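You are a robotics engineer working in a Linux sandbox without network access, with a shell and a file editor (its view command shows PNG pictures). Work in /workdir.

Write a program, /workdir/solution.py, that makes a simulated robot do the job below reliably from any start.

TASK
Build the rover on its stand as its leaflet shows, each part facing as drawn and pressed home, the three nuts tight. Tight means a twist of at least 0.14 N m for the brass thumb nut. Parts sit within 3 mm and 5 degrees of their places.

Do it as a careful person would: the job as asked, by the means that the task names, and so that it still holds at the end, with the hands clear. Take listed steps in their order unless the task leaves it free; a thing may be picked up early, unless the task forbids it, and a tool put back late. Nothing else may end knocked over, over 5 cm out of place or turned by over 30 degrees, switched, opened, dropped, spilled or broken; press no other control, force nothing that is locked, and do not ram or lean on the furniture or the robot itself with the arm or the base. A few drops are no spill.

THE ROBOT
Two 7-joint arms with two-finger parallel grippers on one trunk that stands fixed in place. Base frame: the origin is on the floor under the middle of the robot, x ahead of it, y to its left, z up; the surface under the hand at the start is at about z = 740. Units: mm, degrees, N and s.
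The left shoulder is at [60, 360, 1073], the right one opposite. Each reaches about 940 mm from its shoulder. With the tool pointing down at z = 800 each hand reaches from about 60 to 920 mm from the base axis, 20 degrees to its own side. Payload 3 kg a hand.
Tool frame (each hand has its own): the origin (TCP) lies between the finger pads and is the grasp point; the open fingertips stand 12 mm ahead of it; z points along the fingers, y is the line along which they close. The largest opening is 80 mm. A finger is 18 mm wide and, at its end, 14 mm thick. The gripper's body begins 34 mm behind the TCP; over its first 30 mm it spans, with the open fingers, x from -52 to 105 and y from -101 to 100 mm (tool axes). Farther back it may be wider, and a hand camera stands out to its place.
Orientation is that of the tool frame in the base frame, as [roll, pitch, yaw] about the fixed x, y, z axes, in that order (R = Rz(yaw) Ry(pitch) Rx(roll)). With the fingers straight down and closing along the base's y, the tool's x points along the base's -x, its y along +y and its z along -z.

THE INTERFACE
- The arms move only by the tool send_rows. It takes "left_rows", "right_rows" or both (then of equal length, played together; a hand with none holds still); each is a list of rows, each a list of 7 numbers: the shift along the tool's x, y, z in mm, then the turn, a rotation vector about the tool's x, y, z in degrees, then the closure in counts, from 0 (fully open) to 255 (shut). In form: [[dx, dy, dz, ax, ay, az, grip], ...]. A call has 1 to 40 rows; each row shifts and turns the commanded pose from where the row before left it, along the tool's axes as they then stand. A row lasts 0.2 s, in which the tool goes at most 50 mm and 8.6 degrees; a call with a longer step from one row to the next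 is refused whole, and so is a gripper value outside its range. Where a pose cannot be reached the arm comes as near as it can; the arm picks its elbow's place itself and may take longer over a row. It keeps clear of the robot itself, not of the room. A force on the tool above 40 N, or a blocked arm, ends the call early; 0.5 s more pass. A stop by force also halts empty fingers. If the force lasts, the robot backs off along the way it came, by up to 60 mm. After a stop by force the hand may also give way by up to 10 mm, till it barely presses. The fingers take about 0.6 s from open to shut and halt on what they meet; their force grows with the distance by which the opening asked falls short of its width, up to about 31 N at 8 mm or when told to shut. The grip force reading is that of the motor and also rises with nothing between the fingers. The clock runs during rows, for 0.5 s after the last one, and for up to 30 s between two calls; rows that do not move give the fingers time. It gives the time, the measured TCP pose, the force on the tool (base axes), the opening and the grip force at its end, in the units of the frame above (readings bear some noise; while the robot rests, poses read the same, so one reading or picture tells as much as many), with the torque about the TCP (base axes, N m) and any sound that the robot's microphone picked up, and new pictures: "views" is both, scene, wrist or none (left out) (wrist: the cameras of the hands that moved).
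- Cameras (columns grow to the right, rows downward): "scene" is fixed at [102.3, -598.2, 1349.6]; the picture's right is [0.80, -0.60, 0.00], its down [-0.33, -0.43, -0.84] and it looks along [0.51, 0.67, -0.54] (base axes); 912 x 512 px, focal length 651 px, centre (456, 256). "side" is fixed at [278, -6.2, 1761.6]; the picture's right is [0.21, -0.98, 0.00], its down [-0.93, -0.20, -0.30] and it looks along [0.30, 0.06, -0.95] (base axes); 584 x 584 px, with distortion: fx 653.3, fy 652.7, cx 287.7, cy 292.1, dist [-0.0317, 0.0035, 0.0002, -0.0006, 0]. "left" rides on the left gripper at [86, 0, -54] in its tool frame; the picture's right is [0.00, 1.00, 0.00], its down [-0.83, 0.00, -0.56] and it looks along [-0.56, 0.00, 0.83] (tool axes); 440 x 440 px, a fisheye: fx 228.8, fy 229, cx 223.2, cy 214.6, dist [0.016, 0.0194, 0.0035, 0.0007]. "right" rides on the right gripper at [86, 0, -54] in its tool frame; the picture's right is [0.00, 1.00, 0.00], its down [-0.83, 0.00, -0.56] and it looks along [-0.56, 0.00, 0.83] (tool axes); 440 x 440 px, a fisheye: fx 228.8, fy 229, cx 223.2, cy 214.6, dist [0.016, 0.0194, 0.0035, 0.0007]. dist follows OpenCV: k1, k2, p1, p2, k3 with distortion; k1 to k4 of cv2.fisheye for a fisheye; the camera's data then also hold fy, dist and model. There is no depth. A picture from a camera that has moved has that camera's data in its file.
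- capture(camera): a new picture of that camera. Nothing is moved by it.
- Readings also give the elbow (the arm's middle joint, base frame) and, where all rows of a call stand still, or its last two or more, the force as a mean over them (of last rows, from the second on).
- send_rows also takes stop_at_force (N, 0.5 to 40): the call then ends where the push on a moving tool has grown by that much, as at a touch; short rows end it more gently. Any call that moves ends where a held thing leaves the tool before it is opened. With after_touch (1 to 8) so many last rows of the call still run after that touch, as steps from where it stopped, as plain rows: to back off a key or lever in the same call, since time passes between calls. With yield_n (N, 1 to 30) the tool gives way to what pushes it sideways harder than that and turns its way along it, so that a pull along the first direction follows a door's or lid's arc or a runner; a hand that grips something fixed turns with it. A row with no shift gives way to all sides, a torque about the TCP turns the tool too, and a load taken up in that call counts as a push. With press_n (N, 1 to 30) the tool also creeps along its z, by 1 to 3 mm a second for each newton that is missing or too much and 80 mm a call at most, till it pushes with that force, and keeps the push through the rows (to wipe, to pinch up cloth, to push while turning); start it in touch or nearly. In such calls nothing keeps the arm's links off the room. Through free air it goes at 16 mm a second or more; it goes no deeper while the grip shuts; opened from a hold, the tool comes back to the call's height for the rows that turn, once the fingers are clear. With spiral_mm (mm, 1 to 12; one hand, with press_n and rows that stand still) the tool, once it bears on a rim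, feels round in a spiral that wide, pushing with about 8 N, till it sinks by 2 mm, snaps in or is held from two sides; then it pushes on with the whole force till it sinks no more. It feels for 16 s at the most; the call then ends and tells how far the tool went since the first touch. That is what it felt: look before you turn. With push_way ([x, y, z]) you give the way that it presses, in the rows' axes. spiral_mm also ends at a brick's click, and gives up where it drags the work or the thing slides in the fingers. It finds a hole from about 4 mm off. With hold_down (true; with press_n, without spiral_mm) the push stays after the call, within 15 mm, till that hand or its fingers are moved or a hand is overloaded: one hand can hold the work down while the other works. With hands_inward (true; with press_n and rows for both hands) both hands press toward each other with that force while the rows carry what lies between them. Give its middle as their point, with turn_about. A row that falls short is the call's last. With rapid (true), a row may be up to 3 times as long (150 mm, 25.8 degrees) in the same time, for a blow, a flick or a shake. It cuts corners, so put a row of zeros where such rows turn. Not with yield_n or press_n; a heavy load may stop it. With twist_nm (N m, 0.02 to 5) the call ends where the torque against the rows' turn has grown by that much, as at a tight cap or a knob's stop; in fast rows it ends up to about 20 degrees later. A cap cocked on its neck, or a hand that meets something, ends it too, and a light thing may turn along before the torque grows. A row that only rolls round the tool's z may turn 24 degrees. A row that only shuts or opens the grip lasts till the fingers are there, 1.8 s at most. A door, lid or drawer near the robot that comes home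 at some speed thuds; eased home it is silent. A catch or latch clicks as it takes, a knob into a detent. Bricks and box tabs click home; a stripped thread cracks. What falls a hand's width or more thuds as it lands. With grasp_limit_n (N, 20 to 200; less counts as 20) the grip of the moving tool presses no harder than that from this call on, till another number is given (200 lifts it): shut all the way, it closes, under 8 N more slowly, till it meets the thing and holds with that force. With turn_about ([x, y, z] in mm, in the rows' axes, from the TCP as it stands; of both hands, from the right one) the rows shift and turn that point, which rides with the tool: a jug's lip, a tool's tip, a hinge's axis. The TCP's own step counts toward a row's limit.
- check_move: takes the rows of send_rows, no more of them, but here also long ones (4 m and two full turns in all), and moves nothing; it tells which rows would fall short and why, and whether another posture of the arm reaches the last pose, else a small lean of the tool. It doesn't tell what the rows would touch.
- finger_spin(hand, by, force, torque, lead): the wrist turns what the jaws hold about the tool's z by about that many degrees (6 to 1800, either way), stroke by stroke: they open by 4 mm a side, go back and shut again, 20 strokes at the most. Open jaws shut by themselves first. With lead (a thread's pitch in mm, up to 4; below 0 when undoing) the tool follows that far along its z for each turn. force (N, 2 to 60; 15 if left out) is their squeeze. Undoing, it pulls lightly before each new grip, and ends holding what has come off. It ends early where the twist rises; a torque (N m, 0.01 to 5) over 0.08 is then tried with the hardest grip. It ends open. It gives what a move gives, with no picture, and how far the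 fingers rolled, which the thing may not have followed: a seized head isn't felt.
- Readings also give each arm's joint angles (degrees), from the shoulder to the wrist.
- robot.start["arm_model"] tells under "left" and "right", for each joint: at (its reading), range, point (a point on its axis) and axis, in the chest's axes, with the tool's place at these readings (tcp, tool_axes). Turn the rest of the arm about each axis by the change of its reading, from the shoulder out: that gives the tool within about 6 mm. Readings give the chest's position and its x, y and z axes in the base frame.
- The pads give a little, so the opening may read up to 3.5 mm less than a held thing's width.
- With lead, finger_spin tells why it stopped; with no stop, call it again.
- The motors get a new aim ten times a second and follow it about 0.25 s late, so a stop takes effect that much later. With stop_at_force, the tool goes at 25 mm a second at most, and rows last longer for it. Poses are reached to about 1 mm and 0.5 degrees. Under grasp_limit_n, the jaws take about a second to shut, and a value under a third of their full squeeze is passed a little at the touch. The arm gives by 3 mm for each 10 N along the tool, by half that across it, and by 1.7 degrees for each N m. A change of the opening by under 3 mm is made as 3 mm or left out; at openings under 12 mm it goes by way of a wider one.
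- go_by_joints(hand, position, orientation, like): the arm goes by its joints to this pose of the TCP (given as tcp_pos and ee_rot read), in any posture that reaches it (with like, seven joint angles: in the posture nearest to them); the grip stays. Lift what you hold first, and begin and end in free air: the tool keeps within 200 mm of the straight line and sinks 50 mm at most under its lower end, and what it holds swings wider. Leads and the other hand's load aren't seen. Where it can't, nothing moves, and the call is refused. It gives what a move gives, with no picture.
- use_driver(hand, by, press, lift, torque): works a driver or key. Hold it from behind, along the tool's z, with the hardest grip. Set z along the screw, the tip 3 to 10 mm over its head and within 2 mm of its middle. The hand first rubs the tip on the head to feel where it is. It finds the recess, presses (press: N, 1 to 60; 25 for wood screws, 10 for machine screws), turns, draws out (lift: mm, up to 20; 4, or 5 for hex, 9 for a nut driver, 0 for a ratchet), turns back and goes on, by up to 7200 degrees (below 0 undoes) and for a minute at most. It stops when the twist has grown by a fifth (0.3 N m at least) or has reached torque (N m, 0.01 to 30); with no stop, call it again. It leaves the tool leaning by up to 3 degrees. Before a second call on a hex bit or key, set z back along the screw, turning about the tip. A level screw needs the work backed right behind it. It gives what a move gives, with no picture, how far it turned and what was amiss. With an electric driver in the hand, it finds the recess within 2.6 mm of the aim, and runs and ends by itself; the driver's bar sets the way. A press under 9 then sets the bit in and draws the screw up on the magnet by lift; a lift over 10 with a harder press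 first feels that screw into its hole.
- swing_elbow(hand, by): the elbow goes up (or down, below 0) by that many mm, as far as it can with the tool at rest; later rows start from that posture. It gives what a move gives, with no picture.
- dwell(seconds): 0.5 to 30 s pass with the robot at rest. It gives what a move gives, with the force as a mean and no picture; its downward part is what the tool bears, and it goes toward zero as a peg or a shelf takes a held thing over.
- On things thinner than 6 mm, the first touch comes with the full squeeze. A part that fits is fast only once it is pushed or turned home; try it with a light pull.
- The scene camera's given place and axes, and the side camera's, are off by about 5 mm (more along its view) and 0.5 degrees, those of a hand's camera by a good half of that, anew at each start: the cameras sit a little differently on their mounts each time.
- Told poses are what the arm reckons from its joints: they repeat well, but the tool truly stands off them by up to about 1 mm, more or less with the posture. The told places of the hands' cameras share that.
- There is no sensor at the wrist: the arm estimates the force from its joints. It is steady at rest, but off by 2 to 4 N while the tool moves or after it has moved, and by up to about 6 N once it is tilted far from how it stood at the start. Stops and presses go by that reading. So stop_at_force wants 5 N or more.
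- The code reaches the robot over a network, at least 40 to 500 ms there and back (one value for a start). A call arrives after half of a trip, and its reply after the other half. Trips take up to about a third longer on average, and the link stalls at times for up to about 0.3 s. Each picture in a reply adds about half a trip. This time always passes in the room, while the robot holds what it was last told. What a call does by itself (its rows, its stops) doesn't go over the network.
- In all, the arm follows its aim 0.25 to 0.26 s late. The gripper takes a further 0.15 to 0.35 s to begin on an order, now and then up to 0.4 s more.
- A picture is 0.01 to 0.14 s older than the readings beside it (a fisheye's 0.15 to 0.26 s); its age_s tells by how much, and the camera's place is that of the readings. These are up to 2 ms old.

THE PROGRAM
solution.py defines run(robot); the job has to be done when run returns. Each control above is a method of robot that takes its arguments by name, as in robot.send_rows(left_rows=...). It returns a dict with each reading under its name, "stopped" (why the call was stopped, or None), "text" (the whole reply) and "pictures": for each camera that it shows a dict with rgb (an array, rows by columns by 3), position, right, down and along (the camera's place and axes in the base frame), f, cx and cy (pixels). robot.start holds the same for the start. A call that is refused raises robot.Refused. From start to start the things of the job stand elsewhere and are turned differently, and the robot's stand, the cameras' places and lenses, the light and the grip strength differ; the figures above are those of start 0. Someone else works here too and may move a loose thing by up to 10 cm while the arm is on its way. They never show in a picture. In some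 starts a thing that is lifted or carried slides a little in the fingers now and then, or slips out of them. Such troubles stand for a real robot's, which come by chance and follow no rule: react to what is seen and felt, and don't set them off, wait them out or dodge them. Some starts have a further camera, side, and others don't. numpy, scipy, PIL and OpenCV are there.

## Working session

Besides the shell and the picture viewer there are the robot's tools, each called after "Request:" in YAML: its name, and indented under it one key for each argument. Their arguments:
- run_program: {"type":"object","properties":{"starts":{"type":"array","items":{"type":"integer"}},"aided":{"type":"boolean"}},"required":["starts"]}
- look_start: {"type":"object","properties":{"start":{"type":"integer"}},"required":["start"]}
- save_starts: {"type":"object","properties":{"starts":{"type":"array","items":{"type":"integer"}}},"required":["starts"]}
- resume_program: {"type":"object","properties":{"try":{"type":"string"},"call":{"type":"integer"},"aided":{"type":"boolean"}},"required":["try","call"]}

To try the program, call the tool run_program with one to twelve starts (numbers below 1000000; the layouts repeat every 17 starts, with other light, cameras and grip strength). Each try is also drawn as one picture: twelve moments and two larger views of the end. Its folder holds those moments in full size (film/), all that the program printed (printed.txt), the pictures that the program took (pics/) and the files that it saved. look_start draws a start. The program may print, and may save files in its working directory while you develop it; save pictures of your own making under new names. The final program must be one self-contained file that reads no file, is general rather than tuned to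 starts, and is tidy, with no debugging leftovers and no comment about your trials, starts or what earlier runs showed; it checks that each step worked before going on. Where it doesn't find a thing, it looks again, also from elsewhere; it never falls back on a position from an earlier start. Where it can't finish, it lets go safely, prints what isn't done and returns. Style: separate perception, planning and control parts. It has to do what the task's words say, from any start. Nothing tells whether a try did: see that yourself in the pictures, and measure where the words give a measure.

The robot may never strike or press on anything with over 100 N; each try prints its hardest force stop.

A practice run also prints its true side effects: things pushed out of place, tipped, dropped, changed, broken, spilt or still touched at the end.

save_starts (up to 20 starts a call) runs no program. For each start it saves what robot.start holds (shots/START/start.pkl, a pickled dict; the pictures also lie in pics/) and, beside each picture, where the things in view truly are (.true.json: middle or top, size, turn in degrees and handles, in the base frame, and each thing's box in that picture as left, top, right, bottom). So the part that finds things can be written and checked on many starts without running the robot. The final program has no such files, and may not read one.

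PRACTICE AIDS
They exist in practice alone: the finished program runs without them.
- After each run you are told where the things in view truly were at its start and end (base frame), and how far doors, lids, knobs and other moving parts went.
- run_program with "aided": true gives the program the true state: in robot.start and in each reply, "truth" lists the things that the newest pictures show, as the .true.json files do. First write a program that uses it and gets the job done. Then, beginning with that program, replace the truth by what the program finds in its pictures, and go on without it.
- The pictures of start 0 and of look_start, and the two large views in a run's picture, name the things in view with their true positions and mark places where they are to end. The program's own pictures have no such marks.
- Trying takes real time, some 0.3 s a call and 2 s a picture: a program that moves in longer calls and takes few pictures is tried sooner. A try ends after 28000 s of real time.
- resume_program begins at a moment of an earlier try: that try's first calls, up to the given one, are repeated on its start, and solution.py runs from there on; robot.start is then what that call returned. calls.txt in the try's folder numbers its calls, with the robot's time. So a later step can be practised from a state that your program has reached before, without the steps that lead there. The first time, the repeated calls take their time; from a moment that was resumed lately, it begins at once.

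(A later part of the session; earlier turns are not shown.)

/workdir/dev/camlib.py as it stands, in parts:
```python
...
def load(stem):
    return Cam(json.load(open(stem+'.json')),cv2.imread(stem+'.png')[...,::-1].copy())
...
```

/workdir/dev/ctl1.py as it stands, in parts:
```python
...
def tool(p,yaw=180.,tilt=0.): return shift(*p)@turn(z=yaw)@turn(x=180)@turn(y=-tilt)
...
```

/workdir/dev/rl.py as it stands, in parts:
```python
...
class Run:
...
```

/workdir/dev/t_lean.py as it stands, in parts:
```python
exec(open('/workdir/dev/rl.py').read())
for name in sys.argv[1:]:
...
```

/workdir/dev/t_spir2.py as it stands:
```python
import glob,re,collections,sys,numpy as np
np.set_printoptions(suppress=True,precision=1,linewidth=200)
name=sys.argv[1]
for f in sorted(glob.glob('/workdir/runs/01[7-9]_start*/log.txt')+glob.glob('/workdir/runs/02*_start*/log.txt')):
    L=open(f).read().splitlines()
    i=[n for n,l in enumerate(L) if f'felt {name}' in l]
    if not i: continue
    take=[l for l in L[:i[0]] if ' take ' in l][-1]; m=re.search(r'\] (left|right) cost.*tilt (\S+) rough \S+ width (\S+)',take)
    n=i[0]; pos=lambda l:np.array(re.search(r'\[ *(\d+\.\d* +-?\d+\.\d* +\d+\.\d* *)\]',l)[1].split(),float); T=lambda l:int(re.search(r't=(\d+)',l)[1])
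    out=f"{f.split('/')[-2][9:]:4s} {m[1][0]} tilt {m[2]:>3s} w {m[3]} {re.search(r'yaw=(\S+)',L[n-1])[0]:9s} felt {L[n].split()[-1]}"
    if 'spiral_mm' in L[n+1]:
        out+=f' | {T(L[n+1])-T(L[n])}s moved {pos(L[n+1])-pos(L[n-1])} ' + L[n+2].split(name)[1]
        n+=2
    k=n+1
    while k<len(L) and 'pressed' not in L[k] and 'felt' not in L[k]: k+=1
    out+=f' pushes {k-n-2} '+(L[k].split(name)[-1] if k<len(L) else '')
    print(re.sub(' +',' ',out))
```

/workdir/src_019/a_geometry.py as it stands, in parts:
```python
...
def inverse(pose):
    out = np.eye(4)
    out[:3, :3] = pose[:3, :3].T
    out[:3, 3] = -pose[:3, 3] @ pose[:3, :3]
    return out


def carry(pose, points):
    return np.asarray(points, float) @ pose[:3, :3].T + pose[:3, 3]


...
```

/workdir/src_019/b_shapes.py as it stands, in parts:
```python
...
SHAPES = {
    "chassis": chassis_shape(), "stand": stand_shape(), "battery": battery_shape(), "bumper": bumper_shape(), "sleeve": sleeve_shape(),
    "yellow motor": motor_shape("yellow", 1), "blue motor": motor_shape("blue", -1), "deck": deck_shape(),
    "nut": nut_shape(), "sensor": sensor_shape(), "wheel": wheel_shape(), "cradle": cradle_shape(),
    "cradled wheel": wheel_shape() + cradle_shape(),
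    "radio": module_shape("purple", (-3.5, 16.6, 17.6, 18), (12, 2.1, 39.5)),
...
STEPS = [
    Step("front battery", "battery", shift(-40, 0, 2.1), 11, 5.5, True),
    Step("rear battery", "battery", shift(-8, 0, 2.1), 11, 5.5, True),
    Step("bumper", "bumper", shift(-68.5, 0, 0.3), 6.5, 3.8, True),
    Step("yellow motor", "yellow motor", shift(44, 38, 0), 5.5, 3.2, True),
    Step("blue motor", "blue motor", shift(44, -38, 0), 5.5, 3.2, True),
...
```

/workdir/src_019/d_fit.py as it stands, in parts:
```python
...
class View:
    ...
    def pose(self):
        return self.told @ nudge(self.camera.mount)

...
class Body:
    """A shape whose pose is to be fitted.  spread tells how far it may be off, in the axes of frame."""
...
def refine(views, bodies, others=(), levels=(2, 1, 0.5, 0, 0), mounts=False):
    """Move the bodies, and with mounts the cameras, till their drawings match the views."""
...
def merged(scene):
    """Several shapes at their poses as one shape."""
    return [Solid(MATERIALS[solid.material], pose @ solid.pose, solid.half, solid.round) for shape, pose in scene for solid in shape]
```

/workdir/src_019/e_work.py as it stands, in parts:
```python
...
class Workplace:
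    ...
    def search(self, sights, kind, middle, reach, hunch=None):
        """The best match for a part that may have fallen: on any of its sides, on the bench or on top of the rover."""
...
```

```bash
cd /workdir && grep -n -A40 '===== radio' runs/019_start198/log.txt | cut -c1-260 | head -70
```

```text
1011:[820 t=1432] ===== radio module
1012-[821 t=1438]    . l n=17  [ 430.6  600.3 1028.3] yaw=-155 err=1.9/0.3 w=37.8 F [-0.9 -1.8 -0.3] T [0.21, -0.3, -0.06] q [-45 -15  11 142   4  53 -11] 
1013-[822 t=1439]    . l n=2  [ 430.7  600.2 1028.3] yaw=-155 err=1.9/0.1 w=37.8 F [-1.  -1.3 -0.6] T [0.19, -0.28, -0.05] q [-45 -15  12 142   4  53 -11] 
1014-[823 t=1440]    . l n=2  [ 430.7  599.9 1030.3] yaw=-155 err=0.7/0.1 w=37.8 F [-1.  -1.2 -0.4] T [0.18, -0.25, -0.14] q [-45 -16  12 142   4  54 -11] 
1015-[823 t=1440] take radio [ 528.6 -220.5  740. ] right cost 2.1 tilt 0 rough False width 33.7 pick 1.2 open 50 place 0.9 [416.  15.   0. -16.] [611.  45.   0. -68.]
1016-[824 t=1443]    . r n=11  [ 527.9 -219.6  816.6] yaw=-148 err=1.2/0.2 w=50.0 F [0.5 0.4 0.1] T [-0.19, 0.04, 0.0] q [-19  22  32 138 -28  25   5] 
1017-[825 t=1444]    . r n=1  [ 528.6 -219.9  816.5] yaw=-148 err=0.7/0.1 w=50.0 F [-0.5  0.2  0.5] T [-0.14, -0.18, -0.06] q [-19  22  32 138 -28  25   4] 
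1018-[826 t=1446]    . r n=1  [ 528.6 -219.9  816.5] yaw=-148 err=0.7/0.1 w=50.0 F [-0.6  0.3  0.6] T [-0.15, -0.18, -0.04] q [-19  22  32 138 -28  25   4] 
1019-[827 t=1446] confirm radio 1.03 [-0.2  1.1 -0.4]
1020-[827 t=1446]     pic 97 confirm
1021-[828 t=1448]    . r n=3  [ 529.5 -218.7  798.5] yaw=-148 err=1.1/0.1 w=50.0 F [-1.6 -0.4  0.9] T [0.0, -0.19, 0.13] q [-17  25  29 137 -31  24   7] 
1022-[829 t=1450]    . r n=9 {'stop_at_force': 7} [ 529.4 -218.9  756.8] yaw=-148 err=1.1/0.2 w=50.0 F [-0.5  0.1  0.6] T [-0.02, -0.22, 0.14] q [-12  32  23 134 -37  20  11] 
1023-[830 t=1451]    . r n=1  [ 529.3 -219.   756.9] yaw=-148 err=1.1/0.2 w=50.0 F [-0.5  0.2  0.5] T [-0.02, -0.23, 0.15] q [-12  31  23 135 -37  20  11] 
1024-[831 t=1451] confirm radio 0.84 [0.2 1.  1.1]
1025-[831 t=1451]     pic 98 confirm
1026-[832 t=1454]    . r n=2  [ 529.3 -218.9  756.9] yaw=-148 err=1.2/0.2 w=32.8 F [-0.5  0.2  0.4] T [-0.01, -0.23, 0.15] q [-12  31  23 135 -37  20  11] 
1027-[833 t=1455]    . r n=1  [ 529.3 -218.9  756.9] yaw=-148 err=1.2/0.2 w=32.8 F [-0.5  0.2  0.4] T [-0.03, -0.23, 0.16] q [-12  31  23 135 -37  20  11] 
1028-[834 t=1455]     pic 99 taken
1029-[835 t=1457]    . r n=3  [ 528.9 -218.9  791.9] yaw=-148 err=1.3/0.2 w=32.8 F [-1.1  0.5 -0.6] T [-0.07, -0.18, -0.11] q [-16  26  28 137 -32  23   8] 
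1030-[836 t=1459]    . r n=3  [ 529.  -219.7  866.9] yaw=-148 err=0.9/0.1 w=32.8 F [-0.2  0.7 -1.1] T [-0.02, 0.05, -0.16] q [-24  14  39 139 -17  31  -3] 
1031-[837 t=1461]    . r n=8  [ 708.4 -101.4  867.2] yaw=-90 err=1.1/0.2 w=32.8 F [-1.   1.1  0.5] T [-0.25, -0.3, -0.11] q [-10  48  40  89 -35  55 -49] 
1032-[838 t=1462]    . r n=1  [ 707.9 -100.8  839.9] yaw=-90 err=2.1/0.4 w=32.8 F [-0.8  0.7  1.4] T [-0.04, -0.18, -0.12] q [ -9  50  38  89 -36  53 -48] 
1033-[839 t=1463]    . r n=2  [ 708.  -100.9  839.1] yaw=-90 err=1.4/0.3 w=32.8 F [-1.1  0.8  0.2] T [-0.03, -0.1, -0.03] q [ -9  50  38  89 -37  53 -48] 
1034-[840 t=1465]    . r n=2  [ 708.  -101.1  837.9] yaw=-90 err=0.6/0.2 w=32.8 F [-0.5  0.5  0.3] T [-0.09, -0.05, -0.03] q [ -9  51  38  89 -37  53 -49] 
1035-[841 t=1466]    . r n=1  [ 708.  -101.1  837.9] yaw=-90 err=0.6/0.2 w=32.8 F [-0.5  0.5  0.3] T [-0.09, -0.08, -0.03] q [ -9  51  38  89 -37  53 -49] 
1036-[842 t=1466]   slide [ 0.2  0.2 -1.5] score 0.60547626 width 32.80 32.80
1037-[842 t=1466]     pic 100 hover
1038-[843 t=1469]    . r n=1  [ 708.9 -101.5  838.3] yaw=-90 err=0.7/0.2 w=32.8 F [-1.4 -0.1  1. ] T [-0.07, -0.21, -0.12] q [ -8  51  37  88 -37  54 -48] 
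1039-[844 t=1470]    . r n=3 {'stop_at_force': 7} [ 708.1 -100.8  826.8] yaw=-90 err=0.6/0.2 w=32.8 F [-0.1  0.4 -0.2] T [-0.05, -0.1, 0.01] q [ -7  52  37  88 -38  53 -48] 
1040-[845 t=1471]    . r n=2  [ 708.2 -100.9  827.2] yaw=-90 err=0.4/0.2 w=32.8 F [ 0.   0.4 -0.3] T [-0.07, -0.1, 0.0] q [ -7  52  37  88 -38  53 -48] 
1041-[846 t=1472]    . r n=2  [ 708.6 -102.4  827.2] yaw=-90 err=1.2/0.2 w=32.8 F [-0.1  0.8  0.6] T [-0.1, -0.1, -0.02] q [ -7  52  37  88 -38  53 -48] 
1042-[847 t=1474]    . r n=2  [ 708.  -100.8  827.1] yaw=-90 err=0.5/0.2 w=32.8 F [-0.2  0.3  0.6] T [0.01, -0.09, -0.05] q [ -7  52  37  88 -38  53 -48] 
1043-[848 t=1475]    . r n=5 {'stop_at_force': 7} [ 708.7 -101.2  824.5] yaw=-90 err=9.7/0.2 w=32.8 F [0.8 0.4 2.4] T [-0.07, 0.04, 0.08] q [ -7  52  36  88 -38  53 -48] stopped in row 4 (right hand): the force on the tool changed by as much as was asked; the 
1044-[849 t=1477]    . r n=4 {'stop_at_force': 7} [ 708.7 -101.2  824.3] yaw=-90 err=9.5/0.3 w=32.8 F [-0.6  0.1  3.4] T [-0.11, -0.17, -0.11] q [ -7  52  36  88 -38  53 -48] stopped in row 4 (right hand): the force on the tool changed by as much as was asked;
1045-[849 t=1477]   felt radio module 6.59
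1046-[850 t=1484]    . r n=3 {'press_n': 14, 'spiral_mm': 3.5} [ 707.8 -102.6  825.1] yaw=-90 err=1.8/0.7 w=32.8 F [-0.8  4.6  3.4] T [0.05, -0.09, -0.06] q [ -7  51  36  89 -37  52 -48] stopped in row 3 (right hand): it sank and bears again, or is held from t
1047-[850 t=1484]   spiral radio module 7.38 lateral [-0.3 -1.1  7.4] False
1048-[851 t=1486]    . r n=2 {'stop_at_force': 7} [ 707.8 -105.7  830.4] yaw=-90 err=3.6/0.3 w=32.8 F [-1.   0.4  0.2] T [-0.02, -0.14, -0.21] q [ -8  51  36  89 -37  52 -48] 
1049-[852 t=1486]    . r n=1  [ 707.9 -105.5  830.6] yaw=-90 err=3.3/0.3 w=32.8 F [-1.1  0.4  0.2] T [-0.02, -0.14, -0.22] q [ -8  51  36  89 -37  52 -48] 
1050-[853 t=1486]   slide [0. 0. 0.] score 0.4882917 width 32.80 32.80
1051-[853 t=1486]     pic 101 hover
```

```bash
cd /workdir && grep -n -A110 '===== radio' runs/019_start198/log.txt | sed -n 40,100p | sed 's/ T \[.*\] q \[[^]]*\]//' | cut -c1-330; python3 dev/t_spir2.py "radio module" | tail -36
```

```text
1050-[853 t=1486]   slide [0. 0. 0.] score 0.4882917 width 32.80 32.80
1051-[853 t=1486]     pic 101 hover
1052-[854 t=1490]    . r n=1  [ 708.  -104.6  836.3] yaw=-90 err=3.4/0.2 w=32.8 F [ 0.5 -0.1  1.3] 
1053-[855 t=1491]    . r n=3 {'stop_at_force': 7} [ 708.4 -104.8  825.6] yaw=-90 err=3.4/0.2 w=32.8 F [-1.2  0.  -0.6] 
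1054-[856 t=1492]    . r n=2  [ 708.4 -104.8  825.6] yaw=-90 err=3.4/0.2 w=32.8 F [-1.2  0.1 -0.6] 
1055-[857 t=1493]    . r n=2  [ 707.9 -101.9  826.6] yaw=-90 err=0.5/0.3 w=32.8 F [-1.   0.2  0.8] 
1056-[858 t=1495]    . r n=2  [ 708.4 -101.4  827. ] yaw=-90 err=0.4/0.3 w=32.8 F [-0.9  0.3  0.2] 
1057-[859 t=1496]    . r n=5 {'stop_at_force': 7} [ 708.5 -101.7  824.6] yaw=-90 err=10.1/0.2 w=32.8 F [-1.3 -1.3  1.6] stopped in row 4 (right hand): the force on the tool changed by as much as was asked; the commanded pose now lies on the row's lin
1058-[860 t=1498]    . r n=4 {'stop_at_force': 7} [ 708.5 -101.7  824.3] yaw=-90 err=9.8/0.2 w=32.8 F [-1.4 -0.4  2.2] stopped in row 3 (right hand): the force on the tool changed by as much as was asked; the commanded pose now lies on the row's lin
1059-[860 t=1498]   felt radio module 6.80
1060-[861 t=1506]    . r n=3 {'press_n': 14, 'spiral_mm': 3.5} [ 707.8 -103.1  826. ] yaw=-89 err=2.3/1.5 w=32.8 F [0.1 6.7 3.2] stopped in row 3 (right hand): it sank and bears again, or is held from two sides; the commanded pose is now the measured one
1061-[861 t=1506]   spiral radio module 8.50 lateral [-0.3 -1.2  8.5] False
1062-[862 t=1507]    . r n=2 {'stop_at_force': 7} [ 707.8 -106.6  829.5] yaw=-89 err=4.3/0.2 w=32.8 F [0.2 0.3 1.1] 
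1063-[863 t=1508]    . r n=1  [ 707.9 -106.6  829.9] yaw=-89 err=4.1/0.2 w=32.8 F [0.  0.  0.7] 
1064-[864 t=1508]   slide [-0.   3.2 -7.5] score 0.6076116 width 32.80 32.80
1065-[864 t=1508]     pic 102 hover
1066-[864 t=1508]   replanned hold 0.17 0.88
1067-[865 t=1512]    . r n=2  [ 708.  -103.7  838.9] yaw=-90 err=4.0/0.4 w=32.8 F [-0.2 -0.1 -0.4] 
1068-[866 t=1513]    . r n=3 {'stop_at_force': 7} [ 707.9 -103.1  828.2] yaw=-90 err=3.4/0.3 w=32.8 F [0.2 1.2 1. ] 
1069-[867 t=1514]    . r n=2  [ 707.9 -103.4  828.2] yaw=-90 err=3.7/0.4 w=32.8 F [0.  1.  0.9] 
1070-[868 t=1516]    . r n=2  [ 708.6 -100.4  830.1] yaw=-90 err=0.4/0.5 w=32.8 F [-0.2 -0.7 -0.4] 
1071-[869 t=1517]    . r n=2  [ 708.7 -100.1  830.1] yaw=-90 err=0.5/0.5 w=32.8 F [-1.8  0.5  0.4] 
1072-[870 t=1518]    . r n=5 {'stop_at_force': 7} [ 708.6 -100.1  828.1] yaw=-90 err=10.3/0.5 w=32.8 F [-0.2 -0.1  2.8] stopped in row 4 (right hand): the force on the tool changed by as much as was asked; the commanded pose now lies on the row's lin
1073-[871 t=1520]    . r n=4 {'stop_at_force': 7} [ 708.7 -100.3  826. ] yaw=-90 err=8.3/0.2 w=32.8 F [-0.4 -0.6  0.7] stopped in row 4 (right hand): the force on the tool changed by as much as was asked; the commanded pose now lies on the row's lin
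1074-[872 t=1522]    . r n=3 {'stop_at_force': 7} [ 708.7 -100.3  826. ] yaw=-90 err=8.3/0.2 w=32.8 F [-0.6 -0.1  0.4] stopped in row 3 (right hand): the force on the tool changed by as much as was asked; the commanded pose now lies on the row's lin
1075-[872 t=1522]   felt radio module 5.34
1076-[873 t=1528]    . r n=3 {'press_n': 14, 'spiral_mm': 3.5} [708.8 -99.5 825.2] yaw=-90 err=1.1/0.5 w=32.8 F [-1.   0.4  0.7] stopped in row 3 (right hand): it sank and bears again, or is held from two sides; the commanded pose is now the measured one
1077-[873 t=1528]   spiral radio module 4.56 lateral [0.5 0.7 4.6] False
1078-[874 t=1530]    . r n=3  [708.8 -99.5 825.2] yaw=-90 err=5.1/0.1 w=32.8 F [-4.4 -1.4  9.7] 
1079-[875 t=1531]    . r n=3  [708.7 -99.9 821.3] yaw=-90 err=5.4/0.1 w=32.8 F [-5.7 -1.7 12.3]  heard: snap
1080-[876 t=1532]    . r n=3  [708.7 -99.9 821.4] yaw=-90 err=0.1/0.1 w=32.8 F [-1.8  0.6  3.9] 
1081-[876 t=1532]   pressed radio module 0.76 True
1082-[877 t=1534]    . r n=2  [708.8 -99.7 820.3] yaw=-90 err=1.1/0.1 w=37.8 F [-1.2  0.7  1.3] 
1083-[878 t=1536]    . r n=5  [ 709.1 -100.   880.4] yaw=-90 err=1.0/0.2 w=37.8 F [-0.8 -0.1 -0.9] 
1084-[879 t=1537]    . r n=1  [709.1 -99.9 880.2] yaw=-90 err=1.2/0.1 w=37.8 F [-1.1  0.3 -0.5] 
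1085-[880 t=1537] seat radio module 0.89 [0.2 0.6 1.5] rover [ 0.1  0.8  0.1  0.  -0.2 -0.2]
1086-[880 t=1537]     pic 103 seat
1087-[880 t=1537] DONE radio module True
1088-[880 t=1537] ===== left wheel
1089-[881 t=1544]    . r n=15  [ 430.1 -598.4 1029.6] yaw=155 err=1.7/0.1 w=37.8 F [-2.1  0.5  1. ] 
1090-[882 t=1546]    . r n=2  [ 429.9 -599.6 1029.6] yaw=155 err=0.6/0.1 w=37.8 F [-1.3  0.9  0.2] 
1091-[882 t=1546] take wheel [605.4  96.2 771. ] left cost 1.9 tilt -6 rough False width 55.6 pick 0.1 open 72 place 1.2 [517.  27.  12. -75.] [682.  52.   7. -67.]
1092-[883 t=1549]    . l n=15  [605.   98.6 839.6] yaw=90 err=0.8/0.3 w=71.8 F [-0.8  0.8  0. ] 
1093-[884 t=1550]    . l n=1  [605.   99.  839.3] yaw=90 err=0.5/0.1 w=71.8 F [-1.2  0.7 -1. ] 
1094-[885 t=1551]    . l n=1  [605.   99.  839.3] yaw=90 err=0.5/0.1 w=71.8 F [-1.4  0.7 -0.9] 
1095-[886 t=1551] confirm wheel 0.89 [-0.3  1.3 -0.5]
1096-[886 t=1551]     pic 104 confirm
1097-[887 t=1554]    . l n=3  [606.1  98.  821.5] yaw=90 err=0.7/0.2 w=71.8 F [-0.5  1.3  0.7] 
1098-[888 t=1556]    . l n=9 {'stop_at_force': 7} [605.5  98.  779.6] yaw=90 err=0.7/0.2 w=71.8 F [-1.3  1.4  0.5] 
1099-[889 t=1557]    . l n=1  [605.4  98.  779.7] yaw=90 err=0.9/0.2 w=71.8 F [-1.2  1.5  0.4] 
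1100-[890 t=1557] confirm wheel 0.91 [-0.4  1.4  0.3]
1101-[890 t=1557]     pic 105 confirm
1102-[891 t=1560]    . l n=2  [605.4  98.1 779.6] yaw=90 err=0.8/0.2 w=54.8 F [-1.3  1.5  0.4] 
1103-[892 t=1562]    . l n=1  [605.4  98.1 779.6] yaw=90 err=0.8/0.2 w=54.8 F [-1.3  1.4  0.4] 
1104-[893 t=1562]     pic 106 taken
1105-[894 t=1563]    . l n=3  [605.7  97.9 814.2] yaw=90 err=0.3/0.3 w=54.8 F [-0.9  0.9 -1.6] 
1106-[895 t=1564]    . l n=1  [605.5  98.2 835. ] yaw=90 err=0.6/0.3 w=54.8 F [-0.6  0.1 -0.7] 
1107-[896 t=1566]    . l n=4  [744.6  17.2 836.1] yaw=90 err=1.2/0.3 w=54.8 F [-1.2  1.3  0.1] 
1108-[897 t=1567]    . l n=2  [743.3  16.2 791.3] yaw=90 err=1.5/0.2 w=54.8 F [-1.1  0.  -1.8] 
1109-[898 t=1569]    . l n=2  [743.7  17.  790.3] yaw=90 err=0.5/0.3 w=54.8 F [-1.   0.3 -1.9] 
1110-[899 t=1570]    . l n=1  [743.7  17.  790.3] yaw=90 err=0.5/0.3 w=54.8 F [-1.   0.3 -1.9] 
167 r tilt 0 w 33.7 yaw=-90 felt 5.99 | 9s moved [-1.2 -0.7 -6.5] -0.51 lateral [-1.3 -0.3 -0.5] True pushes 1 -0.51 True
168 r tilt 0 w 21.8 yaw=-180 felt 7.60 | 10s moved [-4.2 1.4 -1.1] 6.51 lateral [-4.1 1.5 6.5] False pushes 10 8.63
169 l tilt 0 w 33.7 yaw=90 felt 6.29 | 10s moved [ 0.9 0.3 -2.2] 4.09 lateral [ 1. -0.3 4.1] False pushes 2 -0.21 True
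170 r tilt 0 w 33.7 yaw=-90 felt 4.21 | 5s moved [ 0.9 0.3 -0.6] 3.61 lateral [1.4 1.6 3.6] False pushes 2 -0.39 True
171 l tilt 0 w 21.8 yaw=-0 felt 6.41 | 6s moved [-2.1 -1.1 -6.8] -0.28 lateral [-1.9 -0.5 -0.3] True pushes 1 -0.29 True
172 r tilt -18 w 33.7 yaw=-90 felt 5.79 | 10s moved [-0.7 1. -2.3] 3.51 lateral [-0.7 1.9 3.5] False pushes 2 -0.29 True
173 r tilt 0 w 21.8 yaw=0 felt 6.81 | 7s moved [-2.3 -0.3 -6.5] 0.36 lateral [-2.3 -0.5 0.4] True pushes 1 0.34 True
174 r tilt 6 w 33.7 yaw=-90 felt 6.50 | 7s moved [-1.5 -0.4 -2.6] 3.88 lateral [-1.6 0.5 3.9] False pushes 2 0.08 True
176 r tilt 0 w 33.7 yaw=-90 felt 6.71 | 11s moved [-0.8 1.9 -6.9] -0.19 lateral [-0.3 2.3 -0.2] True pushes 1 -0.19 True
182 r tilt -6 w 33.7 yaw=-90 felt 6.58 | 6s moved [-1.3 0. -2.7] 3.90 lateral [-0.6 -0.1 3.9] False pushes 2 0.10 True
189 r tilt -18 w 33.7 yaw=-90 felt 6.20 | 11s moved [-0.2 -0.6 -6.1] 0.14 lateral [ 0.2 -0.7 0.1] True pushes 1 0.14 True
177 r tilt 0 w 33.7 yaw=-90 felt 4.89 | 9s moved [-0.7 0.2 -4.8] 0.08 lateral [-0.3 0.6 0.1] True pushes 1 0.08 True
178 r tilt 0 w 21.8 yaw=-0 felt 6.91 | 9s moved [-0.6 -0.6 -2.8] 4.08 lateral [-0.7 0.3 4.1] False pushes 2 0.10 True
180 r tilt 6 w 33.7 yaw=-90 felt 4.59 | 7s moved [-0.3 -1.2 0.2] 4.78 lateral [ 0.3 -0.4 4.8] False pushes 3 -0.12 True
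183 r tilt 0 w 21.8 yaw=180 felt 6.58 | 7s moved [ 0.3 -0.3 -6.6] 0.09 lateral [ 0.6 -0. 0.1] True pushes 1 0.08 True
184 r tilt 0 w 33.7 yaw=-90 felt 6.39 | 13s moved [ 0.2 1.1 -2.4] 3.99 lateral [-0.4 2.4 4. ] False pushes 2 -0.01 True
185 r tilt 0 w 21.8 yaw=-180 felt 5.28 | 18s moved [-0.1 -0.4 -1.5] 3.77 lateral [0.7 0. 3.8] False pushes 2 -0.14 True
186 l tilt 0 w 33.7 yaw=90 felt 4.99 | 8s moved [-1.1 -0.3 -0.6] 4.39 lateral [-0.8 -0.8 4.4] False pushes 2 0.19 True
187 r tilt 0 w 33.7 yaw=-90 felt 6.97 | 9s moved [-1.4 -1.5 -4. ] 2.96 lateral [-1.7 -1.2 3. ] False pushes 2 -0.24 True
188 l tilt 0 w 21.8 yaw=-0 felt 4.97 | 7s moved [ 0.5 -1.1 -1.3] 3.76 lateral [ 0.5 -0.8 3.8] False pushes 2 -0.15 True
196 r tilt -24 w 33.7 yaw=-90 felt 6.51 | 4s moved [-1.6 -0.5 -1.9] 4.62 lateral [-1.8 0. 4.6] False pushes 3 -0.08 True
190 r tilt 0 w 21.8 yaw=-0 felt 6.68 | 4s moved [-0.9 -0.6 -2.7] 3.91 lateral [-0.6 0. 3.9] False pushes 2 0.32 True
191 r tilt 6 w 33.7 yaw=-90 felt 6.30 | 13s moved [-0.2 0.2 -6.7] -0.40 lateral [ 0.1 1.2 -0.4] True pushes 1 -0.40 True
192 r tilt -18 w 33.7 yaw=-90 felt 8.70 | 3s moved [-0.2 -0.5 -8.1] 0.64 lateral [ 0.3 -0.5 0.6] True pushes 1 0.54 True
193 r tilt 0 w 33.7 yaw=-90 felt 4.92 | 8s moved [-0.6 1.4 -0.6] 4.32 lateral [-0.2 1.4 4.3] False pushes 2 0.12 True
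194 r tilt 0 w 33.7 yaw=-90 felt 8.66 | 9s moved [-1.3 -0.7 -7.7] 0.94 lateral [-1.3 -0.9 0.9] True pushes 1 0.94 True
195 r tilt 0 w 21.8 yaw=-0 felt 6.59 | 11s moved [-0.6 -0.4 -6.5] 0.19 lateral [-1.1 -0.3 0.2] True pushes 1 0.17 True
197 r tilt 6 w 33.7 yaw=-90 felt 6.30 | 6s moved [-0.4 0.8 -6.8] -0.50 lateral [-0.6 1.3 -0.5] True pushes 1 -0.50 True
198 r tilt 0 w 33.7 yaw=-90 felt 6.59 | 7s moved [-0.9 -1.4 0.8] 7.38 lateral [-0.3 -1.1 7.4] False pushes 10 6.80
199 r tilt -6 w 33.7 yaw=-90 felt 6.69 | 5s moved [-1. -1.1 -2.9] 3.79 lateral [-0.5 -0.8 3.8] False pushes 2 -0.11 True
200 r tilt 0 w 21.8 yaw=-180 felt 6.29 | 13s moved [ 1. 1. -2.3] 4.02 lateral [1.4 1.7 4. ] False pushes 2 0.13 True
201 r tilt 0 w 33.7 yaw=-90 felt 4.80 | 6s moved [ 0.2 0.9 -0.5] 4.30 lateral [0.1 1.2 4.3] False pushes 2 -0.30 True
202 r tilt 0 w 21.8 yaw=-180 felt 5.10 | 8s moved [-0.1 0.4 -1.1] 3.98 lateral [0.7 0.2 4. ] False pushes 2 -0.11 True
```

```bash
cd /workdir && cat dev/rl.py dev/t_spir.py dev/x_tilt.py; ls runs/019_start198; head -5 runs/019_start198/calls.txt; sed -n 1,140p src/e_find.py
```

```text
"""offline access to the pictures of a full run"""
exec(open('/workdir/dev/lib.py').read())
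def log(*a): pass
def keep(*a): pass
def records(run):
    f=open(f'/workdir/runs/{run}/views.pkl','rb'); out=[]
    while True:
        try: out.append(pickle.load(f))
        except EOFError: return out
def told(d):
    T=shift(*d['position']); T[:3,:3]=Rotation.from_matrix(np.array([d['right'],d['down'],d['along']]).T).as_matrix(); return T
class Run:
    def __init__(s,name):
        s.name=name; s.start=int(name.split('start')[1]); s.dir=f'/workdir/runs/{name}'
        s.files=sorted((f for f in glob.glob(s.dir+'/pics/*.png') if '/000_' not in f),key=lambda f:int(f.split('/')[-1].split('_')[0]))
        s.R=records(name); s.cams={}; s.rel={}; s.text=open(s.dir+'/log.txt').read()
        for r in s.R:
            if r['side'] not in s.cams:
                d=readpic(s.files[r['pic']-1]); c=s.cams[r['side']]=Camera(d); c.mount=r['mount']; c.bench=r['bench']; s.rel[r['side']]=inverse(told(d))@r['tool']
        m=re.search(r'\[(\d+) t=\d+\] chassis \[([-\d. ]+)\] stand \[([-\d. ]+)\]',s.text); s.survey_end=int(m[1])
        s.chassis,s.stand=(nudge(np.array(m[k].split(),float)) for k in(2,3))
    def num(s,f): return int(f.split('/')[-1].split('_')[0])
    def view(s,f,width=80):
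        d=readpic(f); side=f.split('_')[-1][:-4]
        if side not in s.cams: s.cams[side]=Camera(d); s.rel[side]=next(iter(s.rel.values()))
        return View(s.cams[side],d,told(d)@s.rel[side],width)
    def survey(s): return [s.view(f) for f in s.files[:s.count()]]
    def count(s): return s.survey_end-len({int(m) for m in re.findall(r'\[(\d+) t=\d+\]    \. ',s.text) if int(m)<=s.survey_end})
    def rec(s,r):
        v=View(s.cams[r['side']],readpic(s.files[r['pic']-1]),r['tool'],r['width'])
        return v,[([Solid(MATERIALS[m],p,h,ro) for m,p,h,ro in shape],pose) for shape,pose in r['scene']]
    def line(s,call,word): return re.search(rf'\[{call} t=\d+\] +({word}.*)',s.text)[1]
RUNS=[os.path.basename(p) for p in sorted(glob.glob('/workdir/runs/01[0-9]_start*'))] if (os:=__import__('os')) else 0
import glob,re,collections,numpy as np
np.set_printoptions(suppress=True,precision=1,linewidth=200)
D=collections.defaultdict(list); N=collections.Counter(); F=collections.Counter()
for f in sorted(glob.glob('/workdir/runs/01[4-9]_start*/log.txt')+glob.glob('/workdir/runs/02*_start*/log.txt')):
    t=open(f).read()
    for name in set(re.findall(r'felt (.*?) -?\d',t)):
        N[name]+=1
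        sp=re.findall(rf'spiral {name} (\S+) lateral \[(.*?)\]',t)
        if sp: D[name].append((f.split('/')[-2],[(float(a),np.array(b.split(),float)) for a,b in sp]))
for name in N:
    L=np.array([s[-1][1] for _,s in D[name]]).reshape(-1,3)
    print(f'{name:14s} n={N[name]} spiral={len(D[name])} multi={sum(len(s)>1 for _,s in D[name])}', 'mean',L.mean(0) if len(L) else '', 'sd',L.std(0) if len(L) else '', [r[4:] for r,s in D[name] if len(s)>1])
_rng = np.random.default_rng(START)
_done = set()
_insert = Builder.insert
def _tilting_insert(self, arm, step, place):
    _insert(self, arm, step, place)
    if step.name in _done or START % 4: return
    _done.add(step.name)
    if step.name in (('rear battery', 'blue motor', 'radio module', 'left wheel') if START % 8 else ('bumper', 'yellow motor', 'sensor', 'right wheel')):
        work = self.work; grip = self.planner(fitted=work.fitted[:-1]).grip(step.kind, work.seat(step))
        if grip.cost == math.inf: return
        arm, tool = self.use(grip.side), grip.pick.tool
        arm.opening = grip.pick.opening; self.travel(arm, raised(tool, 40)); arm.feel(tool, 4); arm.jaws(0, 2)
        s = np.sign(step.seat[1, 3]) or _rng.choice([-1, 1]); C = work.chassis
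        def at(angle, out):
            if step.kind in ('bumper', 'sensor'): M = shift(80 - out, 0, -3) @ turn(y=angle * 0.62) @ shift(-80, 0, 3)
            else: M = shift(0, s * (out - 51), -3) @ turn(x=s * angle) @ shift(0, s * 51, 3)
            return C @ M @ inverse(C) @ tool
        out = _rng.uniform(2, 4)
        arm.move(at(5.5, 0), at(5.5, out), at(3.6, out), step=1.5, rest=2); arm.let_go(grip.pick.opening); arm.rise()
        log('TILTED', step.name, out); print('tilted', step.name); self.jolted = True
Builder.insert = _tilting_insert
calls.txt
film
film.png
log.txt
pics
printed.txt
solution.py
views.pkl
1 2.7 s send_rows
2 4.8 s send_rows
3 5.9 s send_rows
4 6.4 s capture
5 10.7 s send_rows
# ----------------------------------------------------------------------------
# Perception: finding things by their colours
# ----------------------------------------------------------------------------

HUES = ("yellow", "orange", "red", "purple", "blue", "teal", "board", "green", "white")
CLASSES = HUES + ("black",)
LIKENESS = dict(brass="yellow", plate="white", tab="white", finger="white", steel="white", hole="black")
CLASS_OF = np.array([[LIKENESS.get(material, material) == name for name in CLASSES] for material in MATERIALS], np.float32)
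CLASS_OF[MATERIALS.index("steel"), -2:] = 0.65, 0.15
KEY_COLOURS = {"chassis": "blue", "battery": "green", "bumper": "orange", "sleeve": "white", "yellow motor": "yellow",
               "blue motor": "blue", "deck": "board", "nut": "yellow", "sensor": "teal", "wheel": "black",
               "cradled wheel": "black", "radio": "purple", "driver": "red"}


def ramp(values, low, high):
    return np.clip((values - low) / (high - low), 0, 1)


def chroma(colours):
    return (colours - colours.mean(-1, keepdims=True)) / (colours.sum(-1, keepdims=True) + 0.05)


def colour_classes(view):
    """For each pixel, how much it belongs to each of CLASSES.  The bench, lit or in shadow, belongs to none."""
    relative = blur(view.image, 0.5) / view.bench.astype(np.float32)
    hue, bright = chroma(relative), relative.mean(2)
    hues = chroma(np.array([COLOURS[name] for name in HUES], np.float32))
    reach, along = (hues * hues).sum(1), hue @ hues.T
    share = np.clip(along / reach, 0, 1.3)
    miss = (hue * hue).sum(2, keepdims=True) - 2 * share * along + share * share * reach
    miss += 0.0006 * (share < 0.3)
    nearness = np.exp((miss.min(2, keepdims=True) - miss) / 0.0006)
    classes = nearness / nearness.sum(2, keepdims=True) * ramp(share, 0.25, 0.7)
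    bare = (classes.sum(2) < 0.1) * (bright > 0.3) * view.usable
    small = [cv2.resize(layer, None, fx=0.25, fy=0.25, interpolation=cv2.INTER_AREA) for layer in (bare * bright, bare)]
    total, weight = (blur(layer, 2.5) + 0.02 * blur(layer, 10) + 1e-5 for layer in small)
    bright = bright / cv2.resize(total / weight, bright.shape[::-1])
    classes[..., :-1] *= ramp(bright, 0.1, 0.25)[..., None]
    uncoloured = 1 - classes[..., :-1].sum(2)
    black = uncoloured * ramp(bright, 0.62, 0.38)
    classes[..., -1] = np.maximum(classes[..., -1] * ramp(bright, 0.38, 0.62), uncoloured * ramp(bright, 1.2, 1.5))
    return np.dstack([classes, black])


class Sight:
    """What a view shows clear of the hand, in colour classes and edges."""

    def __init__(self, view):
        self.view, lens = view, view.lens
        self.classes, self.edges = (255 * colour_classes(view)).astype(np.uint8), view.edges(3)
        fingers = Drawing(lens, view.in_camera([view.fingers]), (0, 0, lens.cols, lens.rows), 1).face > 0
        self.clear = (view.usable > 0) & (cv2.dilate(fingers.astype(np.uint8), np.ones((11, 11), np.uint8)) == 0)
        self.clear[[0, -1]] = self.clear[:, [0, -1]] = False
        self.unexplained = self.classes

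    def discount(self, scene):
        """Leave those colours out of any search that the known things of a scene account for."""
        lens = self.view.lens
        drawing = Drawing(lens, self.view.in_camera(scene), (0, 0, lens.cols, lens.rows), 1)
        self.unexplained = self.classes * (cv2.dilate(CLASS_OF[drawing.material[drawing.face]], np.ones((5, 5), np.uint8)) < 0.5)

    def sample(self, layer, points):
        """A layer of the picture at a grid of points in space, and where it counts."""
        pixels = self.view.pixel(points).astype(np.float32)
        return [cv2.remap(image.astype(np.float32), pixels, None, cv2.INTER_LINEAR) for image in (layer, self.clear)]

    def worth(self, shape, pose):
        """How good a look this is at a thing."""
        middles = carry(pose, [solid.pose[:3, 3] + sign * solid.pose[:3, :3] @ solid.half for solid in shape for sign in (-1, 1)])
        cols, rows = np.clip(self.view.pixel(middles), 0, (self.view.lens.cols - 1, self.view.lens.rows - 1)).astype(int).T
        way = self.view.pose[:3, 3] - pose[:3, 3]
        return max(0.0, 2 * self.clear[rows, cols].mean() - 1) ** 2 * max(way[2], 0) / length(way) ** 2

    def match(self, shape, pose, slack=0.0, others=()):
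        """How well a thing's colours match, from 0 to 1, at its best place within slack of a pose; and that place."""
        view = self.view
        scene = view.in_camera([(shape, pose)])
        play = round(slack * view.lens.focal[0] / length(scene[0][1][:3, 3]))
        window = window_around(view.lens, scene, 4)
        if window is None:
            return 0.0, pose
        left, top, right, bottom = window
        drawing = Drawing(view.lens, scene + view.in_camera(others), window, 1)
        own = drawing.owner[drawing.face] == 0
        clear = self.clear[top:bottom, left:right] & (own | (drawing.face == 0))
        drawn = blur(CLASS_OF[drawing.material[drawing.face]] * own[..., None], 0.7) * clear[..., None]
        around = cv2.dilate(own.astype(np.float32), np.ones((7, 7), np.uint8)) * clear
        rows = np.clip(np.arange(top - play, bottom + play), 0, view.lens.rows - 1)
        cols = np.clip(np.arange(left - play, right + play), 0, view.lens.cols - 1)
        seen = self.classes[np.ix_(rows, cols)] * np.float32(1 / 255)
        extent = (drawn * drawn).sum((0, 1))
        score = np.zeros((2 * play + 1,) * 2)
        for c in np.flatnonzero(extent > 2):
            common = cv2.matchTemplate(seen[..., c].copy(), drawn[..., c].copy(), cv2.TM_CCORR)
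            present = cv2.matchTemplate(seen[..., c] ** 2, around, cv2.TM_CCORR)
            score += 2 * common / (present + extent[c]) * extent[c] ** 0.7 / (extent[extent > 2] ** 0.7).sum()
        row, col = np.unravel_index(score.argmax(), score.shape)
        pixel = view.pixel(pose[:3, 3])
        return float(score.max()), placed(pose, view.on_level(pixel + (col - play, row - play), pose[2, 3]))

    def outline(self, shape, pose, others=()):
        """The share of a thing's edges that the picture shows."""
        view = self.view
        scene = view.in_camera([(shape, pose), view.fingers, *others])
        window = window_around(view.lens, scene[:1], 5)
        if window is None:
            return 0.0
        area, drawing = np.s_[window[1]:window[3], window[0]:window[2]], Drawing(view.lens, scene, window, 2)
        colours = view.tints[drawing.material] * drawing.lighting(view.up)[:, None]
        colours[0] = view.bench
        own = (drawing.owner[drawing.foremost(2)[0]] == 0) & (view.usable[area] > 0)
        own &= blur(drawing.per_pixel((drawing.material == VAGUE)[drawing.face]), 1.0) < 0.05
        drawn = edge_field(blur(drawing.per_pixel(colours[drawing.face]), 1.0), view.bench, 0.04, 5) * own[..., None]
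        return float((self.edges[area] * drawn).sum() / (np.linalg.norm(drawn, axis=2).sum() + 1))

    def likeness(self, shape, pose, others=()):
        """How well both the colours and the edges of a thing match at a pose."""
        colours = self.match(shape, pose, 1.0, others)[0]
        return min(0.5 * colours + self.outline(shape, pose, others), 1.3 * colours)


def grid(middle, reach, height, step):
    """Points on a level square; the first index counts along x."""
    along = np.arange(-reach, reach + step, step, dtype=float)
    x, y = np.meshgrid(middle[0] + along, middle[1] + along, indexing="ij")
    return np.dstack([x, y, np.full(x.shape, float(height))])


def colour_spots(sights, name, points, size):
    """The places, strongest first, where the sights agree on a patch of a colour."""
    total, weight = 0.0, 0.05
    for sight in sights:
        values, clear = sight.sample(sight.unexplained[..., CLASSES.index(name)], points)
        total, weight = total + values * clear / 255, weight + clear
    sigma = size / (points[1, 0, 0] - points[0, 0, 0])
    strength = blur(total / weight, sigma) - blur(total / weight, 2 * sigma)
    peaks = (strength == cv2.dilate(strength, np.ones((2 * int(2 * sigma) + 1,) * 2, np.uint8))) & (strength > 0.02)
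    return points[peaks][np.argsort(-strength[peaks])]
```

```bash
cd /workdir && cat > dev/t_servo.py <<'EOF'
exec(open('/workdir/dev/rl.py').read())
pos=lambda l:np.array(re.search(r'\[ *(\d+\.\d* +-?\d+\.\d* +\d+\.\d* *)\]',l)[1].split(),float)
rows=[]
for name in sys.argv[2:]:
    r=Run(name); L=r.text.splitlines()
    for n,l in enumerate(L):
        m=re.search(r'pressed (.*?) (-?\d+\.\d+) True',l)
        if not m: continue
        step=[s for s in STEPS if s.name==m[1]][0]
        if step.kind in('wheel',): continue
        k=max(i for i in range(n) if ' hover' in L[i] and 'pic' in L[i]); pic=int(L[k].split()[-2])
        if sum('felt' in x for x in L[k:n])>1 or any('replanned' in x for x in L[k:n]): continue
        rec=[x for x in r.R if x['pic']==pic and x['label']=='hover'][0]
        view,scene=r.rec(rec); held=scene[0][1]
        seat=r.chassis@step.seat
        final=held[:3,3]+pos(L[n-1])-view.tool[:3,3]
        felt=[float(x.split()[-1]) for x in L[k:n] if 'felt' in x][0]
        fitted=STEPS[:STEPS.index(step)]
        top=STEPS.index(step)>8
        base=[(SHAPES['deck'],STEPS[8].seat)] if top else [(SHAPES['chassis'],np.eye(4))]
        rest=([(SHAPES['chassis'],np.eye(4))] if top else [])+[(SHAPES[s.kind],s.seat) for s in fitted if s.kind!='deck']
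        others=[(SHAPES['stand'],r.stand)]+[(sh,r.chassis@p) for sh,p in rest]
        out=[]
        # A: base only
        b=Body(merged(base),r.chassis,(1,1,0.05,0.05,0.05,0.6),seat)
        refine([view],[b],others+[(SHAPES[step.kind],held)],(2,1,1,0.5,0,0)); out.append(b.step[:2])
        # B: base with free height, and part
        b=Body(merged(base),r.chassis,(1,1,0.5,0.1,0.1,0.6),seat); p=Body(SHAPES[step.kind],held,(0.7,0.7,0.05,0.05,0.05,1))
        refine([view],[b,p],others,(2,1,1,0.5,0,0)); out+= [b.step[:2],(inverse(seat)[:3,:3]@(p.pose[:3,3]-held[:3,3]))[:2],[b.step[2],b.step[5],p.step[5]]]
        fin=carry(inverse(seat),final); cam=(inverse(seat)@view.tool)[:2,0]
        rows.append((name,step.name,rec['side'],rec['width'],felt,fin,cam,*out))
        print(name[4:],f'{step.name:14s}',rec['side'][0],rec['width'],'felt',felt,'final',fin.round(1),'cam',cam.round(0),*[np.round(o,1) for o in out],flush=True)
pickle.dump(rows,open(sys.argv[1],'wb'))
EOF
(python3 dev/t_servo.py /tmp/servo_a.pkl $(ls runs | grep -E '^019_') > /tmp/servo_a.txt 2>&1 &) ; time python3 dev/t_servo.py /tmp/servo_b.pkl $(ls runs | grep -E '^018_' ) > /tmp/servo_b.txt 2>&1; sleep 15; grep -E 'radio|driver' /tmp/servo_a.txt | sort -k2,2 | cut -c1-170; tail -3 /tmp/servo_b.txt
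```

```text
start190 driver module  r 33.0 felt 5.29 final [0.8 1.7 0.2] cam [-0. -1.] [-0.2  1.5] [-0.1  1.5] [-0.8  2.5] [ 0.2 -0.2  1.2]
start192 driver module  r 33.1 felt 5.1 final [-0.2  0.6  0.4] cam [ 0. -1.] [0.6 0.2] [0.6 0.2] [0.6 0.8] [ 0.1 -0.1  1.4]
start193 driver module  l 32.7 felt 2.61 final [-0.4 -0.1  1.6] cam [-0.  1.] [ 0.2 -0.4] [ 0.2 -0.3] [ 0.1 -0.3] [ 0.1  0.  -0.5]
start195 driver module  l 20.9 felt 6.73 final [-0.9  0.2  0.3] cam [ 1. -0.] [-1.2  0.3] [-1.   0.5] [-0.7 -0.2] [ 0.2 -0.8  1.4]
start197 driver module  l 32.8 felt 5.32 final [-1.4  0.5  0.1] cam [0. 1.] [-0.9  0.4] [-0.9  0.4] [ 0.1 -1. ] [-0.   0.6  0.2]
start198 driver module  l 32.8 felt 4.71 final [ 0.5 -0.3 -0.2] cam [-0.  1.] [-0.2 -0.1] [-0.2 -0.1] [-0.1 -1.3] [ 0.1  0.1 -0.8]
start199 driver module  r 33.1 felt 1.51 final [-0.6  0.1  0.3] cam [ 0. -1.] [-0.8  0.1] [-0.7 -0.1] [-0.2  2.1] [0.2 0.1 0.1]
start200 driver module  r 33.2 felt 1.79 final [-0.1  0.8  0.5] cam [-0. -1.] [0.5 0.5] [0.6 0.5] [0.2 1.8] [ 0.2 -0.8  1.3]
start201 driver module  l 33.1 felt 5.11 final [0.5 0.1 0.5] cam [0. 1.] [ 0.6 -0.4] [ 0.6 -0.3] [ 0.1 -2. ] [0.1 0.  0.5]
start202 driver module  l 21.2 felt 6.73 final [-0.7  0.1  0.3] cam [1. 0.] [-0.8 -0.4] [-0.7 -0.3] [-1.   0.4] [ 0.2 -0.1 -0.5]
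start190 radio module   r 21.0 felt 6.68 final [-0.7  0.1  0.4] cam [1. 0.] [-0.6  1.4] [-0.5  1.4] [-2.9  0.1] [ 0.2 -0.3 -1.6]
start191 radio module   r 33.1 felt 6.3 final [ 0.   1.1 -0.4] cam [-0. -1.] [0.1 1. ] [0.  0.9] [-0.4  0.9] [ 0.2 -0.1  0.9]
start192 radio module   r 33.0 felt 8.7 final [ 0.2 -0.6  0.5] cam [ 0. -1.] [0.1 0.1] [0.1 0. ] [0.5 2.3] [ 0.1 -0.2  0.3]
start193 radio module   r 32.7 felt 4.92 final [-0.7  1.2  0.1] cam [-0. -1.] [-0.4  0.8] [-0.4  0.6] [-0.8  2.1] [ 0.2 -0.1  1.4]
start195 radio module   r 20.9 felt 6.59 final [-0.9 -0.4  0.1] cam [ 1. -0.] [ 0.1 -0.5] [ 0.  -0.4] [-2.9 -0.3] [-0.  -0.5 -0.8]
start197 radio module   r 33.1 felt 6.3 final [-0.5  1.5 -0.5] cam [-0. -1.] [-0.   0.9] [-0.   0.7] [-0.5 -0.1] [0.2 0.1 0.1]
start199 radio module   r 33.1 felt 6.69 final [ 0.2 -0.6 -0.1] cam [ 0. -1.] [-1.   0.2] [-1.   0.1] [-0.6  1.6] [0.1 0.4 0.3]
start200 radio module   r 20.8 felt 6.29 final [1.6 1.9 0.1] cam [-1.  0.] [ 1.1 -0.4] [ 1.  -0.5] [ 2.4 -0.6] [ 0.2 -0.7  1.5]
start201 radio module   r 32.8 felt 4.8 final [ 0.1  1.6 -0.3] cam [-0. -1.] [-0.3  1.5] [-0.3  1.2] [-0.1  1.5] [ 0.3 -0.2  0.3]
start202 radio module   r 20.9 felt 5.1 final [ 0.8  0.4 -0.1] cam [-1.  0.] [1.  0.7] [0.9 0.6] [1.8 0.2] [ 0.2 -0.2  0.1]
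start196 sensor         l 13.0 felt 5.32 final [-0.7 -0.3  0.2] cam [-0.  1.] [ 0.8 -0.5] [ 0.6 -0.4] [ 0.6 -1.2] [0.2 0.2 0.3]
start196 driver module  l 33.1 felt 5.3 final [ 0.1 -1.9  0.4] cam [0. 1.] [ 0.1 -0.2] [ 0.1 -0.1] [ 0.5 -1. ] [ 0.1  0.2 -1.1]
start196 radio module   r 33.2 felt 6.51 final [-0.6  0.2 -0.1] cam [ 0. -1.] [-0.3 -0. ] [-0.3 -0.1] [0.2 2.9] [ 0.  -0.5  1. ]
real	2m7.075s
user	2m6.377s
sys	0m0.876s
```

```bash
cd /workdir && cat > dev/t_servo2.py <<'EOF'
import pickle,sys,numpy as np,collections
np.set_printoptions(suppress=True,precision=2,linewidth=200)
R=sum((pickle.load(open(f,'rb')) for f in sys.argv[1:]),[])
G=collections.defaultdict(list)
for r in R: G[r[1]].append(r)
for name,rs in G.items():
    F=np.array([r[5][:2] for r in rs]); C=np.array([r[6]/np.linalg.norm(r[6]) for r in rs]); S=np.c_[-C[:,1],C[:,0]]
    A,B,P=(np.array([r[k] for r in rs]) for k in(7,8,9))
    d=lambda V,W:(V*W).sum(1)
    f=lambda V:f'{d(V,C).mean():5.2f}±{d(V,C).std():.2f} {d(V,S).mean():5.2f}±{d(V,S).std():.2f}'
    print(f'{name:14s} n={len(rs)} final {f(F)} | F-A {f(F-A)} | F-B {f(F-B)} | P {f(P)} | F-B+P {f(F-B+P)} | xy mean F {F.mean(0)} F-B {(F-B).mean(0)} sd {(F-B).std(0)}')
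EOF
python3 dev/t_servo2.py /tmp/servo_a.pkl /tmp/servo_b.pkl
```

```text
front battery  n=24 final -0.27±0.44  0.08±0.53 | F-A  0.30±0.44  0.36±1.18 | F-B  0.16±0.41  0.35±1.09 | P -0.77±0.53 -0.32±0.57 | F-B+P -0.61±0.40  0.04±1.09 | xy mean F [-0.38 -0.06] F-B [-1.01 -0.11] sd [0.55 0.42]
rear battery   n=23 final -0.26±0.37  0.04±0.49 | F-A  0.34±0.53  0.39±0.69 | F-B  0.23±0.49  0.39±0.68 | P -0.66±0.59 -0.41±0.55 | F-B+P -0.43±0.72 -0.02±0.47 | xy mean F [ 0.28 -0.1 ] F-B [-0.13 -0.09] sd [0.77 0.53]
bumper         n=24 final -0.54±0.76 -0.15±0.58 | F-A -0.25±1.00 -0.10±0.68 | F-B -0.34±0.99 -0.09±0.68 | P -1.31±0.79 -0.12±0.65 | F-B+P -1.65±0.96 -0.22±0.51 | xy mean F [-0.16 -0.09] F-B [-0.3  -0.01] sd [1.   0.69]
yellow motor   n=23 final -0.28±0.72  0.16±0.37 | F-A  0.66±0.80  0.84±0.54 | F-B  0.47±0.73  0.74±0.49 | P -0.33±0.70 -0.23±0.46 | F-B+P  0.14±0.62  0.51±0.57 | xy mean F [-0.19  0.13] F-B [0.6  0.76] sd [0.63 0.45]
blue motor     n=23 final -0.39±0.79 -0.25±0.56 | F-A  0.37±0.97 -0.33±0.90 | F-B  0.26±0.92 -0.29±0.87 | P  0.25±0.48 -0.09±0.56 | F-B+P  0.50±0.88 -0.38±0.75 | xy mean F [-0.19 -0.03] F-B [ 0.33 -0.44] sd [0.9 0.8]
sensor         n=20 final -1.13±1.03  0.01±0.73 | F-A -0.35±0.81 -0.09±1.11 | F-B -0.49±0.81 -0.04±1.04 | P -1.09±0.84  0.03±0.75 | F-B+P -1.58±0.90 -0.01±0.60 | xy mean F [-0.32  0.92] F-B [-0.51  0.42] sd [0.91 0.84]
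driver module  n=19 final -0.59±0.75  0.03±0.56 | F-A -0.01±0.75  0.07±0.62 | F-B -0.08±0.78  0.03±0.62 | P -1.63±0.94 -0.00±0.40 | F-B+P -1.71±0.78  0.03±0.47 | xy mean F [-0.16  0.06] F-B [-0.12 -0.23] sd [0.49 0.83]
radio module   n=20 final -0.64±0.91 -0.21±0.65 | F-A  0.08±0.80 -0.12±0.77 | F-B -0.03±0.81 -0.13±0.77 | P -2.07±0.83 -0.10±0.46 | F-B+P -2.10±0.83 -0.23±0.68 | xy mean F [-0.08  0.34] F-B [-0.07 -0.1 ] sd [0.53 0.98]
```

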